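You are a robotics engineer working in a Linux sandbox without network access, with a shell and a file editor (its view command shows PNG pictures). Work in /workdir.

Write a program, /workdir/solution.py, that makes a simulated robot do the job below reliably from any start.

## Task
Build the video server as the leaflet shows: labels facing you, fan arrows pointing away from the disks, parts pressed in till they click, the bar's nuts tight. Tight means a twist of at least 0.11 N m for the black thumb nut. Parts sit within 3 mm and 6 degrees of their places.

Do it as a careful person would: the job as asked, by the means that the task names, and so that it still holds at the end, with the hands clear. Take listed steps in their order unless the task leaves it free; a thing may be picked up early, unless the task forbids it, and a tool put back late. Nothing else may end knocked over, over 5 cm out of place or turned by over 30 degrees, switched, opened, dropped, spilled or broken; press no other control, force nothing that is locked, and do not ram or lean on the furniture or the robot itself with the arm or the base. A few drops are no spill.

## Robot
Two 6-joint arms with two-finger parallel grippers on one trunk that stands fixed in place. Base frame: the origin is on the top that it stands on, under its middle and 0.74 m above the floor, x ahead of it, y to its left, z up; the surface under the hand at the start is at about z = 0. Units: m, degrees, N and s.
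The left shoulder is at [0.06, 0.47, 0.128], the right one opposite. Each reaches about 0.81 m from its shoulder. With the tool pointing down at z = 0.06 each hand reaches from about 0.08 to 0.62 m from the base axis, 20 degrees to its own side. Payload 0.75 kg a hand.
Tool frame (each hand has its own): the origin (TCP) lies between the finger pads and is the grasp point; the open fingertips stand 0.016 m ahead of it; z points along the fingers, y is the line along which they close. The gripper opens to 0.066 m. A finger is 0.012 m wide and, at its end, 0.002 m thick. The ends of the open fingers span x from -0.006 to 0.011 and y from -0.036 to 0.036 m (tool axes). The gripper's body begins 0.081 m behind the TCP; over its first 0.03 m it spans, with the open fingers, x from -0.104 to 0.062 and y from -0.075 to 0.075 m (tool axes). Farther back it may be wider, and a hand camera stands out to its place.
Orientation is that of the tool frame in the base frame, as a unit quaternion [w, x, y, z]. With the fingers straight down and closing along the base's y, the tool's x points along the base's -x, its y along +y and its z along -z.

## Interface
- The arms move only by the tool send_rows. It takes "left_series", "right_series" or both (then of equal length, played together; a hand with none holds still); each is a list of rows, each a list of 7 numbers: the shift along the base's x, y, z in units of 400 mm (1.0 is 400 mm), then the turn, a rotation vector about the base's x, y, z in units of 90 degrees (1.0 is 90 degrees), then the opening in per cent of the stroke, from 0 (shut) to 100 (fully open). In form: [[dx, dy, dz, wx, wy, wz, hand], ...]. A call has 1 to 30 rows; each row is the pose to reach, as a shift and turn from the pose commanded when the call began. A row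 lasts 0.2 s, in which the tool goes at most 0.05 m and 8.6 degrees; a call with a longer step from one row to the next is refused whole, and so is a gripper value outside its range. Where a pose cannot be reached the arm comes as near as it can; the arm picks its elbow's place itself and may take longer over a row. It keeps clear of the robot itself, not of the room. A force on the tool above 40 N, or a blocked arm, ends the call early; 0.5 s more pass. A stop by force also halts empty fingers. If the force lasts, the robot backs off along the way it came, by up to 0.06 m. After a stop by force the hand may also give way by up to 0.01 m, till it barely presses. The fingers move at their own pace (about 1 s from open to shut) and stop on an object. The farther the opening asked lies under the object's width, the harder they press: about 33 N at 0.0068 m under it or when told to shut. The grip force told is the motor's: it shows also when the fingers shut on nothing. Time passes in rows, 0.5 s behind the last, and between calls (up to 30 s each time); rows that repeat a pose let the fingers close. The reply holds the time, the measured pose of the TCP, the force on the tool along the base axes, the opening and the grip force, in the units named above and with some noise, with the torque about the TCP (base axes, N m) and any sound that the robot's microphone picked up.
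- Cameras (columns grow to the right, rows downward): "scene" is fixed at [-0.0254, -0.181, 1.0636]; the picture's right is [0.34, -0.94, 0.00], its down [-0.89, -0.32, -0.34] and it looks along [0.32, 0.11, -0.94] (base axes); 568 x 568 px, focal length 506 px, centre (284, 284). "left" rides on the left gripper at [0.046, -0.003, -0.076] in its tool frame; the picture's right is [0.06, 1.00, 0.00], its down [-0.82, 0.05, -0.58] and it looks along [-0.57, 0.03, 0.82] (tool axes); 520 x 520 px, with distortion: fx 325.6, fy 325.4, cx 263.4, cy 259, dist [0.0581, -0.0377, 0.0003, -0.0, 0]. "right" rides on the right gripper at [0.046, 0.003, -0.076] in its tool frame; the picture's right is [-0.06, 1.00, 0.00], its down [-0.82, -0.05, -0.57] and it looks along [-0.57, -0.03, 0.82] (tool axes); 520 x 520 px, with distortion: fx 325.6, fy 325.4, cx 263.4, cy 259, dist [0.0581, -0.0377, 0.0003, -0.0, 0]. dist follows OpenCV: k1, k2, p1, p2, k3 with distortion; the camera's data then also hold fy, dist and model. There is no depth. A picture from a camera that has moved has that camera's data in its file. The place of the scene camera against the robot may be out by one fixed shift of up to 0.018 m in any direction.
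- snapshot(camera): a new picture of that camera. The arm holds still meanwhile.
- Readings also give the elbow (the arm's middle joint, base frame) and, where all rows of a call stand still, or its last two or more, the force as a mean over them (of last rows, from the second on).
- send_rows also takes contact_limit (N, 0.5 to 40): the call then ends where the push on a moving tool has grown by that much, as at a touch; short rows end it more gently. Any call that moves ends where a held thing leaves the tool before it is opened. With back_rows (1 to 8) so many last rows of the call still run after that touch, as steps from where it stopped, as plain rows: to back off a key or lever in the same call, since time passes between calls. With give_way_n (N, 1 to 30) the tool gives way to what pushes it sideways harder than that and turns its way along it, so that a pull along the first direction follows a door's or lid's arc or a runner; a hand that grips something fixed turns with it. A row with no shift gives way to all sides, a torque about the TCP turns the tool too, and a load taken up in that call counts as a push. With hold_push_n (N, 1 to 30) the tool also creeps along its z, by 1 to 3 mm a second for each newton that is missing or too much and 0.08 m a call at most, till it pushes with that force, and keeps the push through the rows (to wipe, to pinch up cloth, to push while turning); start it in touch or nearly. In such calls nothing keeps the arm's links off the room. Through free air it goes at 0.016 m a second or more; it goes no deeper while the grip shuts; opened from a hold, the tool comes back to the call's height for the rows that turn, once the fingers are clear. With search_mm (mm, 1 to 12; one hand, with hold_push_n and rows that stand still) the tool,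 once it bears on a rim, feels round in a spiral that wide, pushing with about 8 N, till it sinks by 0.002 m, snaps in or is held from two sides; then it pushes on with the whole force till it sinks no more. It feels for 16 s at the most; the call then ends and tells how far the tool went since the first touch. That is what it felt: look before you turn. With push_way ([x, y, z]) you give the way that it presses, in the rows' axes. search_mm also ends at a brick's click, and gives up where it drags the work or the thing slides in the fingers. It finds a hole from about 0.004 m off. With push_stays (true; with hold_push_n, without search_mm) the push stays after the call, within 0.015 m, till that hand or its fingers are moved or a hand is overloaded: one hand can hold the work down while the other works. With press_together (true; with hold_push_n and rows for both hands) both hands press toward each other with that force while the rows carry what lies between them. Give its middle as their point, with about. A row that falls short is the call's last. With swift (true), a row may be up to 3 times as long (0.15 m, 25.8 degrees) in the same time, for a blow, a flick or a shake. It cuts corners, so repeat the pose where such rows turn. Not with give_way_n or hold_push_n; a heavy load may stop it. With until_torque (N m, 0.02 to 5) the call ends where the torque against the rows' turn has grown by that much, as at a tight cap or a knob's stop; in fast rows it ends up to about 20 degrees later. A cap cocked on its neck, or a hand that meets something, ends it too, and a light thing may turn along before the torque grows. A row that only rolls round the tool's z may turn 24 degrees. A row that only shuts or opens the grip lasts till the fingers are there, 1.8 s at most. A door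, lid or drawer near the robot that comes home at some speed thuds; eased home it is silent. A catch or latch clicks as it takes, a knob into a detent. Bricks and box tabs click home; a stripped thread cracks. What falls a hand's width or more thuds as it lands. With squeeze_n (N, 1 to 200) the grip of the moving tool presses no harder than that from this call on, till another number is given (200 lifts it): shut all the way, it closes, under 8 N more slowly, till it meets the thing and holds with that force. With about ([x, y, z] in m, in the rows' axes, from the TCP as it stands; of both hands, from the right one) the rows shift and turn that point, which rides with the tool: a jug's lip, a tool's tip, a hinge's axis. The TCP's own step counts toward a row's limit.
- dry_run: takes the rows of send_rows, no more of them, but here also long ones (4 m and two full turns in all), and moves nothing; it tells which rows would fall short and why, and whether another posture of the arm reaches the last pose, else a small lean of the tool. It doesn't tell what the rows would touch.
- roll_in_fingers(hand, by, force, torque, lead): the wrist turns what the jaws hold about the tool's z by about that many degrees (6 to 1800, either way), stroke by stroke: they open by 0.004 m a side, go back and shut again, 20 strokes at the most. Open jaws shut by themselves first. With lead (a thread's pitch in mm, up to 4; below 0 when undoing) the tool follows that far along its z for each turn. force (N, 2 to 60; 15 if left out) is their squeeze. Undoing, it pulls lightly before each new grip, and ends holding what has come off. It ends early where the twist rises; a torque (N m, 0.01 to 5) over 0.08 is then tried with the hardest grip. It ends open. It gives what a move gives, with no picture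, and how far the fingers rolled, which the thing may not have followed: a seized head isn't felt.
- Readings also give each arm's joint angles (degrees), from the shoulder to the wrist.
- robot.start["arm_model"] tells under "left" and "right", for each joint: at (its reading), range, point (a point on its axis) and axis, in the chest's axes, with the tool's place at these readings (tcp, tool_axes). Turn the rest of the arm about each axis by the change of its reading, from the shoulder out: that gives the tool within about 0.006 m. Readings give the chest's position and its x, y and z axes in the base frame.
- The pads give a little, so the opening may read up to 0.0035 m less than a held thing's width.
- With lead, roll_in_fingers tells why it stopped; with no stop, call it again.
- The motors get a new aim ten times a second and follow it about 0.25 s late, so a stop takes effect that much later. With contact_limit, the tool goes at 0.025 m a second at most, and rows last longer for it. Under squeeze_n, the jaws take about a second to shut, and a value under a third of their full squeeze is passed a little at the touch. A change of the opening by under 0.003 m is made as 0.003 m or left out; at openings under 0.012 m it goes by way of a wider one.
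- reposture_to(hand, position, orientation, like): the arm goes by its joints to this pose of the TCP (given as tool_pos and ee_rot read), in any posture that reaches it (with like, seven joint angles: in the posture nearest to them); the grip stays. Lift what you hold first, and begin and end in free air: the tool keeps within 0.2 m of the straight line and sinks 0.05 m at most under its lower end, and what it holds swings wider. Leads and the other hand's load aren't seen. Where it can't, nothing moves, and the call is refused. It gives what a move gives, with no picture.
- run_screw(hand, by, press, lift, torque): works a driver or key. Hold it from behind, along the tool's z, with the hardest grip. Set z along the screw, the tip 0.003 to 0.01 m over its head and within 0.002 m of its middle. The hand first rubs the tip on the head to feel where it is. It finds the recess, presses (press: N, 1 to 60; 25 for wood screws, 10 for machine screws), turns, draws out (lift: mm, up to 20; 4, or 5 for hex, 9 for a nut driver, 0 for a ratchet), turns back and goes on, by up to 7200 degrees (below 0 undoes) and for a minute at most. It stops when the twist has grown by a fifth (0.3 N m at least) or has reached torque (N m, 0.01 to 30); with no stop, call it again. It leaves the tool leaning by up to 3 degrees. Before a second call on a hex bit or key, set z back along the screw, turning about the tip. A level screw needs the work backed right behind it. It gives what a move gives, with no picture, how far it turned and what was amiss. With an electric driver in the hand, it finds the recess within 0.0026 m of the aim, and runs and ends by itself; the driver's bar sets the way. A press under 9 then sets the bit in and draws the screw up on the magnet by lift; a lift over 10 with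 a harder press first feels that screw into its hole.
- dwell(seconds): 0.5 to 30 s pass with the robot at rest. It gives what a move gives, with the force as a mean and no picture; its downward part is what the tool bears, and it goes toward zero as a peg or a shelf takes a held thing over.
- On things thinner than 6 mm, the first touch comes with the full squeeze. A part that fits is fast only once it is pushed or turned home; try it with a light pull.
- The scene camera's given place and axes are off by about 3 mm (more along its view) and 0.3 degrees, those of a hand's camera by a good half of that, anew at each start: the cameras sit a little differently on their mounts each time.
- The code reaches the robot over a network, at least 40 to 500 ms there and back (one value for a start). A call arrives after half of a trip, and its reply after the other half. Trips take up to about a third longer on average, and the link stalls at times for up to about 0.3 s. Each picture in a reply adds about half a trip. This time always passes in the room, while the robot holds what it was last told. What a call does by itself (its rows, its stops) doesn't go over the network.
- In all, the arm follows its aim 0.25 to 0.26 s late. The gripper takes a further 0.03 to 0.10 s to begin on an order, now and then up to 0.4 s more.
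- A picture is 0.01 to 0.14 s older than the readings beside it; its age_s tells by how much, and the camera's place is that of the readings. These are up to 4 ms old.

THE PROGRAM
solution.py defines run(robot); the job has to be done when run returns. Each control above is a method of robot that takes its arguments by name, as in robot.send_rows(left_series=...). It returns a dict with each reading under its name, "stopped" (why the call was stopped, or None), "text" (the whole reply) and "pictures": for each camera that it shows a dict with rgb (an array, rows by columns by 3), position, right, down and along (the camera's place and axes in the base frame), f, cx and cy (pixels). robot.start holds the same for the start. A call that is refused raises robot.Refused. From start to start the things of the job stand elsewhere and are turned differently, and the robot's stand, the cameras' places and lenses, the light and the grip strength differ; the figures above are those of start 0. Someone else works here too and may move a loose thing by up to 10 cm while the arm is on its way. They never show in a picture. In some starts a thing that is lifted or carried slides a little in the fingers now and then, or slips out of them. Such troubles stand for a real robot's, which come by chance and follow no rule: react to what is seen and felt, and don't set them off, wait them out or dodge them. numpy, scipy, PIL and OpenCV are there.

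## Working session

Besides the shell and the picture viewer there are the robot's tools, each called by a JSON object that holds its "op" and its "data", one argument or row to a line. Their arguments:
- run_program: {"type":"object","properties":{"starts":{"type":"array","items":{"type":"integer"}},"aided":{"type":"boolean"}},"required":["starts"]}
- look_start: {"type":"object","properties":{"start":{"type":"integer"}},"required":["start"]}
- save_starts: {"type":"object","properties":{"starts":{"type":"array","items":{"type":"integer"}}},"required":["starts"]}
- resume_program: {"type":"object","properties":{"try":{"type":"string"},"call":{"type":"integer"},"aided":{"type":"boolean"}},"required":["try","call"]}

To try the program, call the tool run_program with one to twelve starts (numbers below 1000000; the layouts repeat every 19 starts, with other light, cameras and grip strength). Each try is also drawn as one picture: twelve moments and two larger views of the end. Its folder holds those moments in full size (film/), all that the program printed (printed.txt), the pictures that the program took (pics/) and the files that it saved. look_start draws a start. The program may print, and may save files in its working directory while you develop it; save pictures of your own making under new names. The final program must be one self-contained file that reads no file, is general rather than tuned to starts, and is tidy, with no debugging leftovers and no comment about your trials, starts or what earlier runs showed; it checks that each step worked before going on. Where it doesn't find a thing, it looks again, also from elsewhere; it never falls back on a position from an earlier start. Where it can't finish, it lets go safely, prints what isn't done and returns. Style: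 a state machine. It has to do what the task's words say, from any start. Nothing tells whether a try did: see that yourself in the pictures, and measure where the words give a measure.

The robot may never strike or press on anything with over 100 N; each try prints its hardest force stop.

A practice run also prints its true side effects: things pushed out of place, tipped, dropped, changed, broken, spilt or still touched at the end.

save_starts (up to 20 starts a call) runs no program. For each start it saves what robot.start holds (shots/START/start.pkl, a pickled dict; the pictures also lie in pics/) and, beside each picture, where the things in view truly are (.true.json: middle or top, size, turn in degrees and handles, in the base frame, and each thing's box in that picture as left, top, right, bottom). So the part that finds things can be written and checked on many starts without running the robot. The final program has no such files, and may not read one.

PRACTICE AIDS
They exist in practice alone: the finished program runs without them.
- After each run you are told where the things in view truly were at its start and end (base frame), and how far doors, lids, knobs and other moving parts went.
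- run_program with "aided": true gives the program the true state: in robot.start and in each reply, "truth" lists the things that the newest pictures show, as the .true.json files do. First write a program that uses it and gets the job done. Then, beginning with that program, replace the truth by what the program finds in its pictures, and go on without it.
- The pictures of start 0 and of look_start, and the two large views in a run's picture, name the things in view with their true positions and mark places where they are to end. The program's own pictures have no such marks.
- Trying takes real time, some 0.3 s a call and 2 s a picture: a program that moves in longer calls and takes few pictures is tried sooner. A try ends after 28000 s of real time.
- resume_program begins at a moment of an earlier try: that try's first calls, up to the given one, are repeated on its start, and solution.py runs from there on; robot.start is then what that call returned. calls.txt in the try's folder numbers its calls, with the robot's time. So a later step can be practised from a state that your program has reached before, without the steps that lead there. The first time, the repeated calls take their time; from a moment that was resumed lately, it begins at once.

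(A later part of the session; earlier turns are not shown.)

```bash
cd /workdir; cat src/k_job.py
```

```text
# ----------------------------------------------------------------------------
# The job, as a state machine
# ----------------------------------------------------------------------------

SURVEY = {"right": ((130, -120), (130, 30), (-200, -30), (-200, -250), (-60, -290), (-50, -420), (120, -420),
                    (260, -330), (90, -260)),
          "left": ((130, 120), (260, 280), (130, 330), (20, 290), (-110, 330), (-200, 200))}


class Job:
    """Each state is a method that returns the next state. Trouble leads to recover."""

    PATIENCE = 12

    def __init__(self, robot):
        self.robot, self.world = robot, World()
        self.arms = [Arm(robot, side, self.world) for side in SURVEY]
        self.finder, self.steps = Finder(self.world), list(STEPS)
        self.arm, self.part, self.transfer = self.arms[0], None, None
        self.unsurveyed, self.survey_views = list(self.arms), []
        self.setbacks, self.plans, self.looks = 0, 0, []

    def run(self):
        state = self.survey
        while state:
            try:
                state = state()
            except (Trouble, self.robot.Refused) as trouble:
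                print(f"Trouble in {state.__name__}: {trouble}")
                self.setbacks += 1
                state = self.recover if self.setbacks <= self.PATIENCE else self.give_up

    # Helpers

    def use(self, arm):
        """Makes an arm the working one, with the other out of its way."""
        for self.arm in sorted(self.arms, key=lambda other: other is arm):
            if self.arm is not arm:
                self.arm.park()
        return arm

    def nearest_arms(self, point):
        return sorted(self.arms, key=lambda arm: norm(apply(arm.calibration.base, arm.chain.shoulder) - point)
                      - 70 * (arm is self.arm))

    def look_at(self, point, distance, arms=None, **wishes):
        """A picture of a point, by the nearest arm that can take it."""
        for arm in arms or self.nearest_arms(point):
            arm.opening = arm.opening if arm.load else STROKE
            for farther in (0, 40, 90):
                posture = arm.vantage(np.array(point, float), distance + farther, **wishes)
                if posture is not None:
                    self.use(arm).travel(posture)
                    return arm.look()

    def seat(self):
        """The seat of the step at hand. A nut is put on aslant where the arm is at full stretch."""
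        kind, seat = self.steps[0]
        seat = self.world.chassis.pose @ seat
        if kind is THUMB_NUT:
            arm = self.nearest_arms(seat[:3, 3])[0]
            way = (seat[:3, 3] - apply(arm.calibration.base, arm.chain.shoulder)) * [1, 1, 0]
            seat = placed(turn(np.interp(norm(way), (520, 560), (0, 10)) * np.cross(unit(way), Z)) @ seat, seat[:3, 3])
        return seat

    def tool_at(self, height):
        """The hand's pose with its load this high over the target."""
        return shift(z=height) @ self.target() @ inv(self.part.in_hand)

    def target(self):
        return self.holder().pose @ self.aim if self.holder() else self.aim

    def holder(self):
        return {"seat": self.world.chassis, "rack": self.world.tray}.get(self.transfer.role)

    def height(self):
        """How high the load is over the target."""
        return (self.arm.pose @ self.part.in_hand)[2, 3] - self.target()[2, 3]

    def lose_load(self):
        self.part.pose = self.arm.pose @ self.part.in_hand
        self.arm.let_go()
        self.finder.forget(self.part)

    def look_at_load(self):
        """Checks the load and its target. Returns whether the plan still holds."""
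        before = self.part.in_hand
        if not self.arm.find_load(self.arm.look(self.holder())):
            self.lose_load()
            raise Trouble(f"the {self.part.kind.name} is not in the hand")
        gap, angle = gap_between(before, self.part.in_hand)
        return gap < 4 and angle < 6

    # States that find things

    def survey(self):
        """Each arm finds the kit and looks over its side of the table."""
        while self.unsurveyed:
            arm = self.use(self.unsurveyed[0])
            views = [arm.find_kit(), *(self.look_at((x, y, 10), 290, [arm]) for x, y in SURVEY[arm.side])]
            views = [view for view in views if view]
            arm.find_fingers(views)
            for view in views:
                arm.register(view)
            self.survey_views += views
            self.unsurveyed.pop(0)
        find_leaflet(self.world, self.survey_views)
        self.world.unsurveyed = []
        self.finder.search(self.survey_views)
        return self.choose

    def choose(self):
        """Takes up the next step, once everything has been found."""
        if not self.steps:
            return self.finish
        kind, seat = self.steps[0][0], self.seat()
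        parts = self.world.loose(kind)
        if self.finder.missing() and self.finder.fruitless < (8 if parts else 30):
            return self.search
        if not parts:
            print(f"The {kind.name} was not found.")
            return self.give_up
        if self.part not in parts:
            self.part = min(parts, key=lambda part: (part.failures, norm(part.pose[:3, 3] - seat[:3, 3])))
            self.plans, self.looks = 0, []
        doubtful = len(self.part.likely_poses()) > 1 or (self.part.failures and not self.looks)
        return self.examine if doubtful else self.plan

    def search(self):
        view = self.look_at(self.finder.next_place(self.arms) + 10 * Z, 190)
        self.finder.search([view] if view else [])
        return self.choose

    def examine(self):
        """Looks at the part from close by, from a side on which its marks may be."""
        part = self.part
        if len(self.looks) == 6:
            raise Trouble(f"the marks on the {part.kind.name} are not to be seen")
        faces = np.array([pose[:3, :3] @ mark.outward() for pose in part.likely_poses()
                          for mark in part.shape.marks[:1]]).reshape(-1, 3)
        earlier = np.reshape(self.looks, (-1, 3))
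        view = self.look_at(part.pose[:3, 3] + 8 * Z, 170, slants=(15, 30, 45, 60), dislike=lambda ways: (
            200 * (ways @ earlier.T > 0.9).sum(1) - 350 * np.clip(-ways @ faces.T - 0.3, 0, 0.4).sum(1)))
        if not view:
            raise Trouble(f"there is no place from which to see the {part.kind.name}")
        self.looks.append(unit(part.pose[:3, 3] - view.pose[:3, 3]))
        self.finder.revisit(view, part)
        return self.choose

    def plan(self):
        self.plans += 1
        if self.plans > 12:
            raise Trouble(f"the {self.part.kind.name} keeps needing a new plan")
        self.transfer = Planner(self.world, self.arms, self.part, self.seat()).first_transfer()
        if not self.transfer:
            raise Trouble(f"no grip takes the {self.part.kind.name} to its seat")
        self.aim = inv(self.holder().pose) @ self.transfer.target if self.holder() else self.transfer.target
        self.part.pose = self.transfer.start
        if self.arm.load:
            self.part.in_hand = inv(self.transfer.grip)
        return self.carry if self.arm.load else self.approach

    # States that move a part

    def approach(self):
        """Comes over the part and fits it again, as it may have been moved."""
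        part, arm = self.part, self.use(self.transfer.arm)
        arm.opening, before = STROKE, part.pose
        hover = arm.over(part.pose @ self.transfer.grip, 50)
        if arm.would_see(hover, part.pose[:3, 3]):
            arm.travel(hover)
            view = arm.look(part.carrier)
        else:
            view = self.look_at(part.pose[:3, 3], 150, [arm], near=hover)
        if view:
            self.finder.revisit(view, part)
        gap, angle = gap_between(before, part.pose)
        if part not in self.world.parts or gap > 3 or angle > 6 or len(part.likely_poses()) > 1:
            return self.choose
        if np.abs(arm.q - hover).max() > 3:
            arm.travel(hover)
        return self.grasp

    def grasp(self):
        part, arm, width = self.part, self.arm, self.transfer.width
        tool = part.pose @ self.transfer.grip
        arm.grip(width + FINGER_ROOM)
        arm.settle_at(tool, 1.1)
        if gap_between(tool, arm.pose)[0] > 3:
            raise Trouble(f"the fingers did not get round the {part.kind.name}")
        arm.grip(0)
        if not width - 4.5 < arm.width < width + 1.5:
            arm.grip(width + FINGER_ROOM)
            raise Trouble(f"the fingers shut to {arm.width:.0f} mm on the {part.kind.name}")
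        arm.take(part, self.transfer.grip)
        return self.carry

    def carry(self):
        """Takes the part to just over its target, and sees how it lies in the hand."""
        arm = self.arm
        goal = self.tool_at(12 + (self.part.kind.fitting.entry if self.holder() else 0))
        over = arm.over(goal, 0)
        arm.travel(over, [arm.way_up(20)], [(arm.line(arm.pose_at(over), goal), 90)])
        if not self.look_at_load():
            return self.plan
        return self.insert if self.holder() else self.set_down

    def set_down(self):
        self.arm.settle_at(self.tool_at(2), 2.0)
        self.arm.slide(self.tool_at(-1), 25, free=False)
        return self.release

    def insert(self):
        """Lowers the part past the rim of its place, and feels for the way in if it bears on it."""
        arm, (entry, end, force, _) = self.arm, self.part.kind.fitting
        arm.clicked = False
        arm.settle_at(self.tool_at(entry + 3))
        arm.slide(self.tool_at(max(entry - 7, end - 1.5)), 25, free=False)
        if self.height() > entry - 2.5:
            arm.push(8, search_mm=4)
            if self.height() > entry - 2.5:
                raise Trouble(f"the {self.part.kind.name} does not go in")
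            self.aim = placed(self.aim, apply(inv(self.holder().pose), placed(
                arm.pose @ self.part.in_hand, (arm.pose @ self.part.in_hand)[:3, 3] - self.height() * Z)[:3, 3]))
        if self.part.kind is THUMB_NUT:
            return self.screw
        if not arm.clicked:
            arm.slide(self.tool_at(0.5), 40, free=False)
        return self.press if force and self.transfer.role == "seat" else self.release

    def press(self):
        """Presses harder and harder, until the part clicks."""
        arm, force = self.arm, self.part.kind.fitting.force
        efforts = (lambda: arm.press(self.tool_at(self.height()), min(force, 26)),
                   lambda: arm.push(min(force + 6, 30), 1.0),
                   lambda: arm.push(min(force + 10, 30), search_mm=3))
        for effort in efforts:
            if not arm.clicked:
                effort()
        if not arm.clicked:
            raise Trouble(f"the {self.part.kind.name} does not click")
        return self.release

    def screw(self):
        """Runs the nut down stroke by stroke, until three strokes in a row meet the torque."""
        arm, part, sign = self.arm, self.part, self.arm.chain.sign
        attitude, firm = self.tool_at(0), 0
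        wound = arm.joints(attitude)[5] * sign
        for _ in range(16):
            before = arm.q[5] * sign
            met = arm.roll(WIND - before, 0.2 if firm else 0.16, 8 if firm else 23.9)
            firm = firm + 1 if met and (not firm or arm.q[5] * sign - before < 30) else int(met)
            if arm.load:
                arm.let_go()
                part.pose, part.carrier = self.world.chassis.pose @ self.steps[0][1], self.world.chassis
            if firm == 3:
                return self.release
            arm.grip(29)
            start = -30 if firm else -WIND
            arm.roll(start - arm.q[5] * sign, 5)
            arm.look(self.world.chassis)
            stud = part.pose[:3, 3] + 5.2 * Z
            grip = placed(attitude @ rz(start - wound), stud) @ shift(-2.5 if firm else -0.5, 0, -10)
            miss = step_between(grip, arm.pose)
            if norm(miss[:2]) > 1.3 or abs(miss[2]) > 2:
                arm.slide(shift(z=5) @ grip, free=False, settle=0)
                arm.slide(grip, 30, free=False)
            arm.grip(0)
            if not 16 < arm.width < 21:
                arm.grip(29)
                raise Trouble("the nut is not on its stud")
        arm.grip(29)
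        raise Trouble("the nut does not get tight")

    def release(self):
        arm, part = self.arm, self.part
        arm.relax()
        arm.grip(self.transfer.width + FINGER_ROOM)
        if arm.load:
            arm.let_go()
            part.pose, part.carrier = self.target(), self.holder()
        arm.rise(40)
        return self.check if self.transfer.role == "seat" else self.choose

    def check(self):
        """A part counts as built in if it has clicked, or else if it is seen in its seat."""
        part, (kind, seat) = self.part, self.steps[0]
        if not kind.fitting.force:
            self.arm.grip(STROKE)
            view, seat = self.arm.look(self.world.chassis), part.pose
            fit = align([view], [part], seat[:3, 3], spread(0.6, 0.6, 2, 2, 2, 1))
            gap, angle = gap_between(seat, part.pose)
            if fit.share < 0.35 or gap > 2.8 or angle > 5:
                raise Trouble(f"the {kind.name} is not in its seat")
        part.built = True
        self.steps.pop(0)
        print(f"The {kind.name} is in.")
        return self.choose

    # States that end things

    def recover(self):
        """Gets the hand into free air, and finds out whether it still holds its load."""
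        arm = self.arm
        arm.relax()
        if arm.load and arm.width < self.transfer.width - 4.5:
            self.lose_load()
        arm.rise(15)
        if self.unsurveyed:
            return self.survey
        if arm.load:
            self.look_at_load()
            return self.plan
        if self.part:
            self.part.failures += 1
        self.part = None
        return self.choose

    def give_up(self):
        """Puts down what is held, and says what is left."""
        for kind, _ in self.steps:
            print(f"Not done: the {kind.name}.")
        with contextlib.suppress(Trouble, self.robot.Refused):
            if self.arm.load:
                self.arm.relax()
                self.arm.push(3)
                self.arm.grip(self.transfer.width + FINGER_ROOM)
                self.arm.let_go()
            self.arm.rise(40)
            self.finish()

    def finish(self):
        self.use(self.arm).park()


def run(robot):
    Job(robot).run()
```

```bash
cd /workdir; cat src/i_finding.py
```

```text
# ----------------------------------------------------------------------------
# Finding the parts in pictures
# ----------------------------------------------------------------------------

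PITCH, CLOSE_BY = 2.0, 230.0
CELLS = np.stack(np.meshgrid(np.arange(-340, 440, PITCH), np.arange(-660, 520, PITCH), [0.0], indexing="ij"), -1)[:, :, 0]
TONES = np.array([[1 / 3, 1 / 3, 1 / 3], [1.4, -1.4, 0], [0.7, 0.7, -1.4]], np.float32)
Lead = collections.namedtuple("Lead", "promise kind point")


def tone(colours):
    """Brightness and hue of colours, on a scale where light adds."""
    return np.log(np.asarray(colours, np.float32) + 6) @ TONES.T


def blurred(values, weights, size):
    """The weighted mean round each cell, and the weight that went into it."""
    def box_blur(image):
        return cv2.blur(cv2.blur(image.astype(np.float32), (size, size)), (size, size))
    total = box_blur(weights)
    if values.ndim > weights.ndim:
        weights, total = weights[..., None], total[..., None]
    return box_blur(values * weights) / (total + 1e-3), total


def peaks_of(image, size, least):
    return np.argwhere((image == cv2.dilate(image, np.ones((size, size)))) & (image > least))


class Ground:
    """The bare table and tray as a picture shows them, seen from above and freed from the light."""

    def __init__(self, view, world):
        self.view, eye = view, view.pose[:3, 3]
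        reach, rough = np.clip(2.1 * eye[2], 330, 520), CELLS[::6, ::6]
        i, j = np.nonzero(view.inside(view.project(rough)) & (norm(rough - eye, axis=2) < reach))
        self.window = np.s_[6 * i.min(initial=60):6 * i.max(initial=61), 6 * j.min(initial=90):6 * j.max(initial=91)]
        self.points = points = CELLS[self.window].copy()
        points[..., 2] = world.floor(points)
        pixels = view.project(points)
        shown = view.inside(pixels, 3) & (norm(points - eye, axis=2) < reach)
        shown[shown] = view.sees(view.scene(), points[shown], 0.06)
        self.colours = tone(view.colours(pixels, 1.0))
        self.shown, self.change = np.zeros_like(shown), np.zeros_like(self.colours)
        self.bare = np.where(points[..., 2:] > 0, tone(BOARD), tone(TABLE))
        change = self.colours - self.bare
        for level in (0, BOARD_TOP):
            mask = cv2.erode((shown & (points[..., 2] == level)).astype(np.uint8), np.ones((3, 3))) > 0
            usual = mask & (norm(change[..., 1:], axis=2) < 0.45)
            if usual.sum() < 100:
                continue
            light = typical = np.median(change[usual], axis=0)
            for scatter in (0.3, 0.2):
                weights = mask * np.exp(-0.5 * ((change - light) ** 2).sum(2) / scatter ** 2)
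                light = typical + blurred(change - typical, weights, 35)[0]
            self.shown |= mask
            self.change[mask] = (change - light)[mask]

    def patches(self, kind):
        """The patches that have this sort's colour and about its size: how clearly, and where."""
        way = tone(kind.colour) - self.bare
        along = (self.change * way).sum(2) / (way * way).sum(2)
        aside = norm(self.change - np.clip(along, 0, 1.6)[..., None] * way, axis=2)
        likeness = np.clip(along, 0, 1) * np.exp(-0.5 * (aside / (0.2 + 0.3 * norm(way, axis=2))) ** 2)
        size = int(np.sort(kind.size)[1] / PITCH / 3) * 2 + 1
        (inner, seen), (outer, _) = blurred(likeness, self.shown, size), blurred(likeness, self.shown, 3 * size)
        contrast = (inner - outer) * np.minimum(2 * seen, 1)
        return [(contrast[tuple(spot)], self, likeness, spot) for spot in peaks_of(contrast, 2 * size + 1, 0.13)]

    def outline_guesses(self, kind, likeness, spot):
        """How well the sort's outline covers a patch, and the poses in which it does best."""
        point, reach = self.points[tuple(spot)], int(0.3 * kind.size.max() / PITCH) + 2
        half = int(0.8 * kind.size.max() / PITCH) + 6
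        shown, coloured = (cv2.getRectSubPix(np.pad(image.astype(np.float32), 1), (2 * (half + reach) + 1,) * 2,
                                             (spot[1] + 1.0, spot[0] + 1.0))
                           for image in (self.shown, likeness * self.shown))
        guesses = []
        for attitude in kind.outlines:
            corners = apply(attitude, kind.shape.corners)
            pose = placed(attitude, point - Z * corners[:, 2].min())
            corners = self.view.on_level(self.view.project(corners + pose[:3, 3]), point[2])[:, :2] - point[:2]
            middle = (corners.min(0) + corners.max(0)) / 2
            inside = np.zeros((2 * half + 1,) * 2, np.uint8)
            for solid in np.split(np.rint(8 * ((corners - middle) / PITCH + half)).astype(np.int32), kind.shape.starts[1:]):
                cv2.fillConvexPoly(inside, cv2.convexHull(solid[:, ::-1]), 1, shift=3)
            rim = cv2.dilate(inside, np.ones((7, 7))) - inside
            (filled, area), (spilt, border) = ([cv2.matchTemplate(image, mask.astype(np.float32), cv2.TM_CCORR)
                                                for image in (coloured, shown)] for mask in (inside, rim))
            score = filled / (0.75 * area + 0.25 * inside.sum() + 1) - spilt / (border + 1)
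            best = np.unravel_index(score.argmax(), score.shape)
            guesses.append((score[best], shift(*(np.array(best) - reach) * PITCH - middle) @ pose))
        guesses.sort(key=lambda guess: -guess[0])
        poses = []
        for score, pose in guesses:
            rivals = sum(np.allclose(np.abs(pose[2, :3]), np.abs(other[2, :3])) for other in poses)
            if score > guesses[0][0] - (0.25, 0.1, 0.06, -1)[rivals]:
                poses.append(pose)
        return guesses[0][0], self.view, poses

    def hole_guesses(self):
        """Poses of the heat sink, which has the tray's colour, by the two dark holes in its lugs."""
        ring = np.pad(np.zeros((3, 3), np.uint8), 1, constant_values=1)
        depth = (cv2.erode(self.colours[..., 0], ring) - self.colours[..., 0]) * self.shown
        spots = tuple(peaks_of(depth, 5, 0.25).T)
        pixels = self.view.project(self.points[spots])
        for level in (0, BOARD_TOP):
            holes = self.view.on_level(pixels, level + 7.5)
            for i, j in np.argwhere(np.triu(np.abs(norm(holes[:, None] - holes, axis=2) - 2 * PIN_SPAN) < 3)):
                pose = shift(*(holes[i] + holes[j]) / 2 + 6.5 * Z) @ rz(yaw_of(holes[i] - holes[j]) + 90)
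                yield min(depth[spots][[i, j]]), self.view, [pose]


class Strangers:
    """The cells at which a picture shows something of a strange hue, such as a cloth."""

    def __init__(self, ground):
        self.view, self.window, self.shown = ground.view, ground.window, ground.shown
        self.strange = ground.shown & (norm(ground.change[..., 1:], axis=2) > 0.5)


def clutter(all_strangers, parts):
    """A relief of the things that belong neither to the kit nor to its parts."""
    votes = np.zeros(CELLS.shape[:2])
    for seen in all_strangers:
        seen.strange[seen.strange] = seen.view.sees(parts, CELLS[seen.window][seen.strange])
        votes[seen.window] += seen.shown * np.where(seen.strange, 1, -1)
    mask = cv2.morphologyEx((votes > 0).astype(np.uint8), cv2.MORPH_CLOSE, np.ones((5, 5)))
    mask = cv2.morphologyEx(mask, cv2.MORPH_OPEN, np.ones((11, 11)))
    heights = np.minimum(0.8 * PITCH * cv2.distanceTransform(mask, cv2.DIST_L2, 3), 40) + BOARD_TOP * mask
    heights, relief = np.kron(heights, np.ones((int(PITCH),) * 2)), Relief([])
    i, j = (CELLS[0, 0, :2] - Relief.LOW).astype(int)
    relief.heights[i:i + heights.shape[0], j:j + heights.shape[1]] = heights
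    return relief


def best_views(views, part, count=3):
    """The views that show most of a part."""
    points = apply(part.pose, part.kind.skin[::max(1, len(part.kind.skin) // 60)])

    def worth(view):
        pixels = view.project(points)
        if not view.inside(pixels).any():
            return 0
        seen = view.sees([body for body in view.scene() if body is not part], points, 2).mean()
        return seen ** 2 * cv2.contourArea(cv2.convexHull(pixels.astype(np.float32))) ** 0.5

    rated = sorted(((worth(view), k) for k, view in enumerate(views)), reverse=True)
    return [views[k] for value, k in rated[:count] if value > 0.45 * rated[0][0]]


def hue_agreement(part, views):
    """How well the pictures agree with the colours of the part's top, from 0 to 1."""
    points, misses = apply(part.pose, 0.9 * part.kind.skin), []
    points = points[points[:, 2] > np.interp(0.75, (0, 1), (points[:, 2].min(), points[:, 2].max()))]
    for view in views:
        pixels = view.project(points[::max(1, len(points) // 60)])
        _, hit, expected = view.cast(view.scene([part]), view.slopes(pixels))
        shown = view.inside(pixels) & (hit == 0)
        if shown.any():
            seen, hue = tone(view.colours(pixels[shown], 1.0))[:, 1:], tone(expected[shown])[:, 1:]
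            strength = np.clip((seen * hue).sum(1) / ((hue * hue).sum(1) + 1e-6), 0.5, 1.3)
            misses += list(norm(seen - strength[:, None] * hue, axis=1))
    return 1 / (1 + (np.median(misses) / (0.6 + 0.15 * norm(tone(part.kind.colour)[1:]))) ** 4) if misses else 0


def rate(part, fit, views):
    """How surely a fit shows the part. Chance fits come more easily from afar."""
    far = all(norm(view.pose[:3, 3] - part.pose[:3, 3]) > CLOSE_BY for view in views)
    return fit.share * min(fit.count / 16, 1) * hue_agreement(part, views) * (0.84 if far else 1)


def fit_part(part, views, world, *doubts):
    """Lays a resting part on its edges, trying each doubt: how far it may be off, in mm."""
    start, results = part.pose if part.carrier else world.settled(part.kind, part.pose), []
    for doubt in doubts:
        tilt = 0.5 + (np.abs(start[2, :3]).max() < 0.999) * (1 + doubt / 3)
        prior = spread(doubt, doubt, 0.2 + tilt / 2, tilt, tilt, min(10, deg(1.6 * doubt / part.kind.size.max())))
        part.pose = start
        fit = align(views, [part], start[:3, 3], spread(0.3, 0.4, 0.3, 0.4, 0.4, 0.3) if part.carrier else prior)
        results.append((rate(part, fit, views), part.pose))
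    part.share, part.pose = max(results, key=lambda result: result[0])
    return part.share


def read_marks(part, view):
    """Adds what a view shows of the part's marks, and turns the part to its likeliest twin pose."""
    twins = part.kind.twins
    poses = part.pose @ twins
    for k, part.pose in enumerate(poses if len(twins) > 1 else ()):
        edges = Edges(view, view.scene([part]), [part], part.pose[:3, 3], reach=1.5, marks_only=True)
        if edges.count:
            part.evidence[k] += edges.weight @ (edges.likeness.max(1) - 0.5)
    best = part.evidence.argmax()
    part.pose = poses[best]
    part.evidence = part.evidence[[np.abs(twins - twins[best] @ twin).sum((1, 2)).argmin() for twin in twins]]


def find_leaflet(world, views):
    """Lays the leaflet, which leans behind the kit, on its edges."""
    leaflet, results = world.leaflet, []
    points = apply(LEAFLET_PLACE, LEAFLET.points[LEAFLET.points[:, 2] < 120])
    views = sorted(views, key=lambda view: -view.inside(view.project(points)).sum())[:6]
    for y in range(-40, 41, 20):
        leaflet.pose = shift(y=y) @ LEAFLET_PLACE
        fit = align(views, [leaflet], leaflet.pose[:3, 3], spread(7, 8, 0.1, 0.1, 2, 1.2), finest=1.8)
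        results.append((fit.share, leaflet.pose))
    leaflet.pose = max(results, key=lambda result: result[0])[1]


class Finder:
    """Searches pictures for the parts that are missing, and tells where to look next."""

    def __init__(self, world):
        self.world, self.views, self.strangers = world, [], []
        self.leads, self.visited, self.fruitless = [], [], 0
        self.coverage = np.zeros(CELLS.shape[:2], np.float32)

    def missing(self):
        wanted = collections.Counter(kind for kind, _ in STEPS)
        return wanted - collections.Counter(part.kind for part in self.world.parts)

    def search(self, views):
        self.views = self.views[-20:] + views
        self.fruitless += 1
        for kind in self.missing():
            self.keep(self.in_racks(kind))
        grounds = [Ground(view, self.world) for view in views]
        for ground in grounds:
            distance = norm(ground.points - ground.view.pose[:3, 3], axis=2)
            self.coverage[ground.window] += ground.shown * (250 / distance) ** 3
            self.strangers.append(Strangers(ground))
        for kind, count in sorted(self.missing().items(), key=lambda item: -item[0].size.prod()):
            if kind.ups:
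                self.keep(self.on_ground(kind, grounds, count))
        self.world.clutter = clutter(self.strangers, self.world.parts)

    def keep(self, parts):
        for part in sorted(parts, key=lambda part: -part.share):
            if part.kind not in self.missing() or not self.has_room(part):
                continue
            if part.share > part.kind.least_share:
                self.world.parts.append(part)
                self.fruitless = 0
                for view in self.views:
                    view.scenery.append(part)
            else:
                self.leads.append(Lead(part.share / part.kind.least_share, part.kind, part.pose[:3, 3]))

    def has_room(self, part):
        if part.carrier:
            return all(norm(part.pose[:3, 3] - other.pose[:3, 3]) > 20 for other in self.world.parts)
        points = apply(part.pose, 0.85 * part.kind.skin)
        heights = self.world.relief(cloths=False).height(points[:, 0], points[:, 1])
        return np.mean(heights > BOARD_TOP + 3) < 0.04

    def confirm(self, part):
        views = best_views(self.views, part, 6)
        if views and part.share > 0.5 * part.kind.least_share:
            for view in views:
                read_marks(part, view)
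            fit_part(part, views[:3], self.world, 1, 2.5)
        return part

    def in_racks(self, kind):
        for rack in kind.racks:
            part = Part(kind, self.world.tray.pose @ rack, self.world.tray)
            fit_part(part, best_views(self.views, part, 2), self.world, 0)
            yield self.confirm(part)

    def sightings(self, kind, grounds, most):
        if kind is HEAT_SINK:
            return [guess for ground in grounds for guess in ground.hole_guesses()]
        patches = sorted((patch for ground in grounds for patch in ground.patches(kind)), key=lambda patch: -patch[0])
        points, sightings = [], []
        for _, ground, likeness, spot in patches:
            point = ground.points[tuple(spot)]
            if (len(points) < most and ground.view.sees(self.world.parts, point[None])[0]
                    and sum(norm(point - other) < 0.7 * kind.size.max() for other in points) < 2):
                points.append(point)
                sightings.append(ground.outline_guesses(kind, likeness, spot))
        return sightings

    def on_ground(self, kind, grounds, count):
        most, sure, parts = 4 + int(len(grounds) * count / 3), [], []
        doubt = 1 if kind is HEAT_SINK else 2 + kind.size.max() / 25
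        for score, view, poses in sorted(self.sightings(kind, grounds, most + 6), key=lambda sighting: -sighting[0]):
            if len(parts) < most and score > 0.2 and view.sees(sure, poses[0][None, :3, 3], 0)[0]:
                guesses = [Part(kind, pose) for pose in poses]
                shown = best_views(self.views, guesses[0], 2) or [view]
                best = max(guesses, key=lambda guess: fit_part(guess, shown, self.world, doubt))
                parts.append(self.confirm(best))
                sure += [best] * int(best.share > kind.least_share + 0.03)
                if len(sure) == count:
                    break
        return parts

    def revisit(self, view, wanted):
        """Fits a part and its neighbours to a close view. Those that are gone are forgotten."""
        for part in [part for part in self.world.parts if not part.built]:
            points = apply(part.pose, part.kind.skin[::max(1, len(part.kind.skin) // 60)])
            shown = view.sees([body for body in view.scene() if body is not part], points, 2).mean()
            if part is wanted or (shown > 0.8 and not part.carrier
                                  and norm(part.pose[:3, 3] - wanted.pose[:3, 3]) < 110):
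                before = part.pose
                if fit_part(part, [view], self.world, 1, 2 + part.kind.size.max() / 25) > 0.8 * part.kind.least_share:
                    read_marks(part, view)
                else:
                    part.pose = before
                    self.forget(part)
                    view.scenery.remove(part)

    def forget(self, part):
        """Gives up on where a part was, and on all pictures that may show it there."""
        self.world.parts.remove(part)
        self.views, self.visited, self.fruitless = [], [], 0
        self.leads = [Lead(2, part.kind, part.pose[:3, 3] * [1, 1, 0])]
        self.coverage += 1
        self.coverage[norm(CELLS - self.leads[0].point, axis=2) < 140] = 0

    def next_place(self, arms):
        """The best lead that has not been followed up, in turns with what has been seen least."""
        leads = [lead for lead in self.leads if lead.kind in self.missing() and lead.promise > 0.55
                 and all(norm(lead.point - point) > 25 for point in self.visited)]
        if leads and len(self.visited) % 3 < 2:
            point = max(leads, key=lambda lead: lead.promise).point
        else:
            reach = np.min([norm((CELLS - apply(arm.calibration.base, arm.chain.shoulder))[..., :2], axis=2)
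                            for arm in arms], 0)
            ahead = apply(inv(self.world.stand.pose), CELLS)
            free = self.world.relief().height(CELLS[..., 0], CELLS[..., 1]) <= BOARD_TOP
            unseen = np.exp(-self.coverage) * free * (reach < 640) * (ahead[..., 0] > 20) * (np.abs(ahead[..., 1]) < 540)
            point = CELLS.reshape(-1, 3)[cv2.GaussianBlur(unseen.astype(np.float32), (0, 0), 14).argmax()]
            self.coverage[norm(CELLS - point, axis=2) < 50] += 1
        self.visited.append(point)
        return point
```

```bash
cd /workdir; cat src/d_vision.py src/f_relief.py
```

```text
# ----------------------------------------------------------------------------
# Pictures, and fitting shapes to their edges
# ----------------------------------------------------------------------------

class View:
    """A picture with its lens, the camera's pose and what is known to be in it: the
    scenery, and the riders, whose poses are given in the camera's frame."""

    def __init__(self, picture, pose, scenery=(), riders=()):
        self.rgb, self.pose, self.scenery, self.riders = picture["rgb"], pose, scenery, riders
        self.focal = np.array([picture["f"], picture.get("fy", picture["f"])], float)
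        self.centre = np.array([picture["cx"], picture["cy"]], float)
        self.lens = np.array(picture.get("dist", np.zeros(5)), float)
        self.size = np.array(self.rgb.shape[1::-1])

    def scene(self, bodies=()):
        return [*bodies, *(body for body in self.scenery if body not in bodies),
                *(Body(rider.shape, self.pose @ rider.pose) for rider in self.riders)]

    def bend(self, xy):
        x, y = xy[..., 0], xy[..., 1]
        k1, k2, p1, p2, k3 = self.lens
        r = np.minimum(x * x + y * y, 1.8)
        radial = 1 + r * (k1 + r * (k2 + r * k3))
        return np.stack([x * radial + 2 * p1 * x * y + p2 * (r + 2 * x * x),
                         y * radial + 2 * p2 * x * y + p1 * (r + 2 * y * y)], -1)

    def pixels(self, xy):
        return self.bend(xy) * self.focal + self.centre

    def slopes(self, pixels):
        bent = (np.asarray(pixels, float) - self.centre) / self.focal
        xy = bent
        for _ in range(4):
            xy = xy + bent - self.bend(xy)
        return xy

    def project(self, points):
        local = apply(inv(self.pose), points)
        return self.pixels(local[..., :2] / np.maximum(local[..., 2:], 1.0))

    def inside(self, pixels, margin=0):
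        return np.all((pixels >= margin) & (pixels <= self.size - 1 - margin), -1)

    def rays(self, pixels):
        xy = self.slopes(pixels)
        return np.concatenate([xy, np.ones_like(xy[..., :1])], -1) @ self.pose[:3, :3].T

    def on_level(self, pixels, height):
        rays, eye = self.rays(pixels), self.pose[:3, 3]
        return eye + rays * (height - eye[2]) / np.minimum(rays[..., 2:], -1e-3)

    def colours(self, pixels, blur):
        """The blurred picture's colours at an array of pixels."""
        flat = pixels.reshape(len(pixels), -1, 2).astype(np.float32)
        low = np.clip([flat[..., k].min() - 3 * blur for k in (0, 1)], 0, self.size - 2).astype(int)
        high = np.clip([flat[..., k].max() + 3 * blur + 2 for k in (0, 1)], 2, self.size).astype(int)
        image = cv2.GaussianBlur(self.rgb[low[1]:high[1], low[0]:high[0]].astype(np.float32), (0, 0), blur)
        values = cv2.remap(image, flat - low.astype(np.float32), None, cv2.INTER_LINEAR, borderMode=cv2.BORDER_REPLICATE)
        return values.reshape(pixels.shape[:-1] + (3,))

    def cast(self, scene, xy):
        """For rays of these slopes: the depth, the body hit and its colour."""
        xy = xy.astype(np.float32)
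        order = np.argsort(xy[:, 0])
        x, y = xy[order].T
        rays = np.stack([x, y, np.ones_like(x)])
        depth = np.full(len(x), np.inf, np.float32)
        hit = np.full(len(x), -1)
        colour = np.full((len(x), 3), np.nan, np.float32)
        for index, body in enumerate(scene):
            shape, local = body.shape, inv(self.pose) @ body.pose
            corners = apply(local, shape.corners)
            flat = corners[:, :2] / np.maximum(corners[:, 2:], 1e-3)
            low, high = np.minimum.reduceat(flat, shape.starts), np.maximum.reduceat(flat, shape.starts)
            ahead = np.maximum.reduceat(corners[:, 2], shape.starts) > 0
            first, last = np.searchsorted(x, low[:, 0]), np.searchsorted(x, high[:, 0])
            for k in np.flatnonzero(ahead & (last > first)):
                band = y[first[k]:last[k]]
                ids = first[k] + np.flatnonzero((band > low[k, 1]) & (band < high[k, 1]))
                if not len(ids):
                    continue
                solid = shape.solids[k]
                normals = solid.planes[:, :3] @ local[:3, :3].T
                offsets = solid.planes[:, 3] + normals @ local[:3, 3]
                front = offsets < 0
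                if not front.any():
                    continue
                nearness = (normals / offsets[:, None]).astype(np.float32) @ rays[:, ids]
                enter, leave = nearness[front].min(0), nearness[~front].max(0, initial=1e-9)
                got = enter > np.maximum(leave, 1 / depth[ids])
                face = nearness[front][:, got].argmin(0)
                shade = 0.7 + 0.3 * solid.planes[front, :3] @ body.pose[2, :3]
                ids = ids[got]
                depth[ids], hit[ids] = 1 / enter[got], index
                colour[ids] = shade[face, None] * solid.colour
        back = np.argsort(order)
        return depth[back], hit[back], colour[back]

    def sees(self, scene, points, slack=1.0):
        local = apply(inv(self.pose), points)
        xy = local[:, :2] / np.maximum(local[:, 2:], 1.0)
        return ((local[:, 2] > 1) & self.inside(self.pixels(xy), 3)
                & (self.cast(scene, xy)[0] > local[:, 2] - slack))


class Edges:
    """How well a picture shows the edges of some bodies, as they are shifted sideways.

    Across each edge the expected run of colours is compared with the picture. The bodies
    are taken to move together, by a step about the pivot."""

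    HALF = 7
    VIVID = (2 * np.eye(3) - 1 / 3).astype(np.float32)

    def __init__(self, view, scene, bodies, pivot, reach=5.0, grain=1.0, most=700, marks_only=False):
        self.count = 0
        self.pitch = pitch = 0.5 * grain
        eye, to_camera = view.pose[:3, 3], inv(view.pose)
        points, tangents = [], []
        for body in bodies:
            shape = body.shape
            ways = unit(apply(inv(body.pose), eye) - shape.points)
            facing = np.einsum("nkj,nj->nk", shape.sides, ways) > 0
            shown = np.where(shape.smooth, facing[:, 0] != facing[:, 1], facing.any(1))
            if marks_only:
                shown &= (shape.outward * ways).sum(1) > 0.33
            points.append(apply(body.pose, shape.points[shown]))
            tangents.append(shape.tangents[shown] @ body.pose[:3, :3].T)
        points, tangents = np.vstack(points), np.vstack(tangents)
        ids = np.flatnonzero(view.inside(view.project(points), 3 + 3 * grain))
        ids = ids[np.random.default_rng(0).permutation(len(ids))[:4 * most]]
        ids = ids[view.sees(scene, points[ids], 0.4)][:int(1.6 * most)]
        if not len(ids):
            return
        local, along = apply(to_camera, points[ids]), tangents[ids] @ view.pose[:3, :3]
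        xy = local[:, :2] / local[:, 2:]
        way = along[:, :2] - xy * along[:, 2:]
        way, length = unit(way), np.minimum(norm(way, axis=1), 1)
        across = way[:, ::-1] * [-1, 1]
        pixel = 1 / view.focal[0]

        # The expected profiles, blurred like the picture.
        spots = (np.arange(-self.HALF - 3, self.HALF + 3) + 0.5) * pitch
        colours = view.cast(scene, (xy[:, None] + across[:, None] * spots[:, None] * pixel).reshape(-1, 2))[2]
        jumps = np.diff(colours.reshape(len(ids), -1, 3), axis=1) @ self.VIVID
        own = norm(jumps[:, self.HALF + 2], axis=1)
        keep = np.flatnonzero((own > 9) & np.isfinite(jumps).all((1, 2)))[:most]
        if not len(keep):
            return
        lag = np.arange(-self.HALF - 2, self.HALF + 3)
        kernel = np.exp(-0.5 * ((lag[2:-2, None] - lag) / 2.2) ** 2)
        window = np.exp(-0.5 * (lag[2:-2] / 4.5) ** 2)
        expected = np.einsum("ij,njc->nic", kernel / kernel[self.HALF].sum(), jumps[keep])
        ids, local, xy, way, across = ids[keep], local[keep], xy[keep], way[keep], across[keep]

        # The profiles in the picture, and their likeness to the expected ones at each shift.
        span = int(np.ceil(reach / pitch))
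        spots = (np.arange(-self.HALF - span - 1, self.HALF + span + 1) + 0.5) * pitch * pixel
        lines = xy[:, None] + across[:, None] * spots[:, None]
        lines = view.pixels(lines)[:, None] + (way[:, None] * np.c_[[-1.2, 0, 1.2]] * grain)[:, :, None]
        seen = view.colours(lines, 0.65 * grain).mean(1) @ self.VIVID
        seen = np.lib.stride_tricks.sliding_window_view(np.diff(seen, axis=1), 2 * self.HALF + 1, axis=1)
        strength = np.sqrt(np.einsum("nic,i->n", expected ** 2, window))
        energy = np.einsum("nsci,nsci,i->ns", seen, seen, window.astype(np.float32))
        overlap = np.einsum("nsci,nic->ns", seen, (expected * window[:, None]).astype(np.float32))
        floor = 2.5 ** 2 + (0.12 * strength) ** 2
        self.likeness = overlap / strength[:, None] / np.sqrt(energy + floor[:, None])
        self.shifts = np.arange(-span, span + 1) * pitch
        self.weight = np.minimum(own[keep] / 45, 1.0) * length[keep]
        self.count, self.points = len(ids), points[ids]
        pull = np.c_[across, -(across * xy).sum(1)] / local[:, 2:] / pixel @ view.pose[:3, :3].T
        self.jacobian = np.c_[pull, rad(np.cross(self.points - pivot, pull))]

    def likeness_at(self, steps):
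        """Each edge's likeness after each of these steps."""
        index = np.rint((self.jacobian @ steps.T - self.shifts[0]) / self.pitch).astype(int)
        values = np.take_along_axis(self.likeness, np.clip(index, 0, len(self.shifts) - 1), 1)
        return np.where((index >= 0) & (index < len(self.shifts)), values, 0)

    def merit(self, steps):
        return self.weight @ np.maximum(self.likeness_at(steps), 0) ** 2

    def offsets(self, step, sigma):
        """Where each edge is found near its place after the step, and how surely."""
        now = self.jacobian @ step
        odds = np.exp(12 * (self.likeness - 0.55) - 0.5 * ((self.shifts - now[:, None]) / sigma) ** 2)
        total = odds.sum(1) + 1e-12
        found = odds @ self.shifts / total
        return found, self.weight * total / (total + 3) / (1 + ((found - now) / sigma) ** 2)


class Fit:
    """The step that lays edges on a picture, its information, the bias that the prior gave
    it and the share of edges found."""

    def __init__(self, edge_sets, prior, start=None, search=0):
        edge_sets = [e for e in edge_sets if e.count]
        self.step, self.bias, self.information = np.zeros(6), np.zeros(6), np.zeros((6, 6))
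        self.share, self.count = 0.0, sum(e.weight.sum() for e in edge_sets)
        if not edge_sets:
            return
        centre = np.zeros(6) if start is None else start
        stiffness, step = inv(prior), np.zeros(6)
        if search:
            step = self.best_guess(edge_sets, prior, search)
        for sigma in (4, 3, 2.5, 2, 2, 2):
            information, pull = np.zeros((6, 6)), np.zeros(6)
            for e in edge_sets:
                found, weight = e.offsets(step, sigma * e.pitch)
                weight = weight / (1.6 * e.pitch) ** 2 / np.sqrt(1 + e.count / 60)
                information += e.jacobian.T * weight @ e.jacobian
                pull += e.jacobian.T * weight @ found
            step = np.linalg.solve(information + stiffness, pull + stiffness @ centre)
        self.step, self.information = step, information
        self.bias = step - np.linalg.solve(information + 0.02 * stiffness, pull + 0.02 * stiffness @ centre)
        self.share = sum(e.weight @ np.clip(e.likeness_at(step[None])[:, 0] * 2.5 - 0.75, 0, 1)
                         for e in edge_sets) / self.count

    @staticmethod
    def best_guess(edge_sets, prior, tries):
        rng, root = np.random.default_rng(1), np.linalg.cholesky(prior)
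        steps = np.vstack([np.zeros(6), rng.normal(size=(tries, 6)) @ root.T])
        for scale in (0.4, 0.2, 0.1, 0):
            merit = sum(e.merit(steps) for e in edge_sets)
            merit *= 1 - 0.01 * (np.linalg.solve(root, steps.T) ** 2).sum(0)
            best = steps[np.argsort(-merit)[:8]]
            steps = np.vstack([best, np.repeat(best, tries // 16, 0)
                               + scale * rng.normal(size=(8 * (tries // 16), 6)) @ root.T])
        return best[0]


def align(views, bodies, pivot, prior, move_views=False, finest=1.0):
    """Lays the bodies on their edges in the views, from coarse to fine. Moves either the
    bodies together or the views. Returns the last fit, with the whole step."""
    points = np.vstack([apply(body.pose, body.shape.points[::3]) for body in bodies])
    steps = np.linalg.cholesky(prior).T[:, None]
    blur = size = 0.0
    for view in views:
        shown = points[view.inside(view.project(points))]
        if len(shown):
            moved = shown + steps[..., :3] + np.cross(rad(steps[..., 3:]), shown - pivot)
            blur = max(blur, np.median(norm(view.project(moved) - view.project(shown), axis=(0, 2))))
            size = max(size, np.ptp(view.project(shown), axis=0).max())
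    grains = [grain for grain, least in ((5, 10), (3, 4.5), (1.8, 1.8))
              if blur > least and finest < grain < size / 14] + [finest]
    total = np.zeros(6)
    for stage, grain in enumerate(grains):
        reach = 4.5 * grain if stage else np.clip(2.4 * blur, 4 * grain, 45)
        edge_sets = [Edges(view, view.scene(bodies), bodies, pivot, reach, grain, 700 if grain < 2 else 350)
                     for view in views]
        fit = Fit(edge_sets, prior, -total, search=500 if stage == 0 and blur > 1.8 else 0)
        motion = nudged(shift(*pivot), fit.step) @ shift(*-pivot)
        for thing in views if move_views else bodies:
            thing.pose = (inv(motion) if move_views else motion) @ thing.pose
        total, pivot = total + fit.step, apply(inv(motion) if move_views else motion, pivot)
    fit.step = total
    return fit


# ----------------------------------------------------------------------------
# Keeping clear of things: a height map, and points on the hand's skin
# ----------------------------------------------------------------------------

TIGHT, ROOMY, TRAVEL = range(3)


def skin(solids, spacing):
    """Points on the edges and faces of some solids."""
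    points = [Shape(solids, spacing).points]
    for solid in solids:
        low, high = solid.corners.min(0), solid.corners.max(0)
        axes = [np.linspace(a, b, int((b - a) / spacing) + 2) for a, b in zip(low, high)]
        grid = np.stack(np.meshgrid(*axes), -1).reshape(-1, 3)
        depth = (grid @ solid.planes[:, :3].T - solid.planes[:, 3]).max(1)
        points += [grid[(depth < 0.01) & (depth > -0.6 * spacing)], solid.corners]
    points = np.vstack(points)
    return points[np.unique(np.rint(points / (0.7 * spacing)), axis=0, return_index=True)[1]]


@functools.lru_cache(64)
def hand_skin(width):
    """Points on the hand, and how fine a clearance each is given: 0 at the fingertips."""
    fingers = finger_solids(width, BLACK)
    tips, rest = skin(fingers[::len(FINGER_SECTIONS) - 1], 2.8), skin(fingers, 7)
    corners = np.vstack([solid.corners for solid in fingers])
    groups = (np.vstack([tips[tips[:, 2] > -5], corners[corners[:, 2] > 0]]), rest[rest[:, 2] <= -5],
              np.vstack([skin(HAND_BODY, 16), *(solid.corners for solid in HAND_BODY)]))
    return np.vstack(groups).astype(np.float32), np.repeat(range(3), [len(g) for g in groups])


class Relief:
    """The heights of some bodies on a millimetre grid, and the same grown sideways."""

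    LOW, SIZE = np.array([-480, -720]), (1020, 1440)
    RADII = (0, 2, 4, 10, 20, 40)
    MAPS = np.array([[1, 2, 3], [2, 3, 4], [3, 3, 4]])
    HEADROOM = np.array([[0.6, 2.5, 7], [0.6, 4, 12], [10, 10, 16]], np.float32)

    def __init__(self, bodies, ground=None):
        self.heights = np.zeros(self.SIZE, np.uint8) if ground is None else ground.heights.copy()
        for body in bodies:
            for solid in body.shape.solids:
                self.draw(solid, body.pose)

    def draw(self, solid, pose):
        corners = apply(pose, solid.corners)
        flat = corners[:, :2] - self.LOW
        low = np.clip(np.rint(flat.min(0)), 0, self.SIZE).astype(int)
        high = np.clip(np.rint(flat.max(0)) + 1, 0, self.SIZE).astype(int)
        if corners[:, 2].max() < 0.5 or (high <= low).any():
            return
        mask = np.zeros(high - low, np.uint8)
        cv2.fillConvexPoly(mask, cv2.convexHull(np.rint((flat - low)[:, ::-1] * 8).astype(np.int32)), 1, shift=3)
        x, y = np.ogrid[low[0]:high[0], low[1]:high[1]]
        top = np.full(mask.shape, corners[:, 2].max(), np.float32)
        for normal, offset in zip(solid.planes[:, :3] @ pose[:3, :3].T, solid.planes[:, 3]):
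            if 0.3 < normal[2] < 0.9999:
                level = offset + normal @ pose[:3, 3] - normal[0] * (x + self.LOW[0]) - normal[1] * (y + self.LOW[1])
                top = np.minimum(top, level / normal[2])
        window = self.heights[low[0]:high[0], low[1]:high[1]]
        np.maximum(window, np.clip(np.rint(top), 0, 255).astype(np.uint8) * mask, out=window)

    def grown(self):
        kernels = [cv2.getStructuringElement(kind, (3, 3)) for kind in (cv2.MORPH_CROSS, cv2.MORPH_RECT)]
        maps, heights = [self.heights], self.heights
        for radius in range(1, self.RADII[-1] + 1):
            heights = cv2.dilate(heights, kernels[radius % 5 in (2, 4)])
            if radius in self.RADII:
                maps.append(heights)
        return np.array(maps).ravel()

    def height(self, x, y, maps=0):
        i = np.clip((x + (0.5 - float(self.LOW[0]))).astype(np.int32), 0, self.SIZE[0] - 1)
        j = np.clip((y + (0.5 - float(self.LOW[1]))).astype(np.int32), 0, self.SIZE[1] - 1)
        cells = self.grown if np.any(maps) else self.heights.ravel()
        return cells[i * self.SIZE[1] + j + np.int32(self.heights.size) * np.asarray(maps, np.int32)]

    def above(self, poses, points, maps=0, headroom=0):
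        """For each pose, how far the lowest of its points lies above the heights."""
        points = np.vstack([points.T, np.ones(len(points))]).astype(np.float32)
        poses, gaps = np.asarray(poses, np.float32).reshape(-1, 4, 4), [np.zeros(0)]
        for k in range(0, len(poses), 64):
            x, y, z = (poses[k:k + 64, axis] @ points for axis in range(3))
            heights = self.height(x, y, maps)
            gaps.append((z - headroom - np.where(heights == 255, np.float32(400), heights)).min(1))
        return np.concatenate(gaps)

    def admits(self, poses, width, ease):
        """Whether the hand is clear at each of these tool poses."""
        points, kinds = hand_skin(round(width))
        maps, headroom = self.MAPS[ease][kinds], self.HEADROOM[ease][kinds]
        free = self.above(poses, points[::9], maps[::9], headroom[::9]) > 0
        free[free] = self.above(poses[free], points, maps, headroom) > 0
        return free
```

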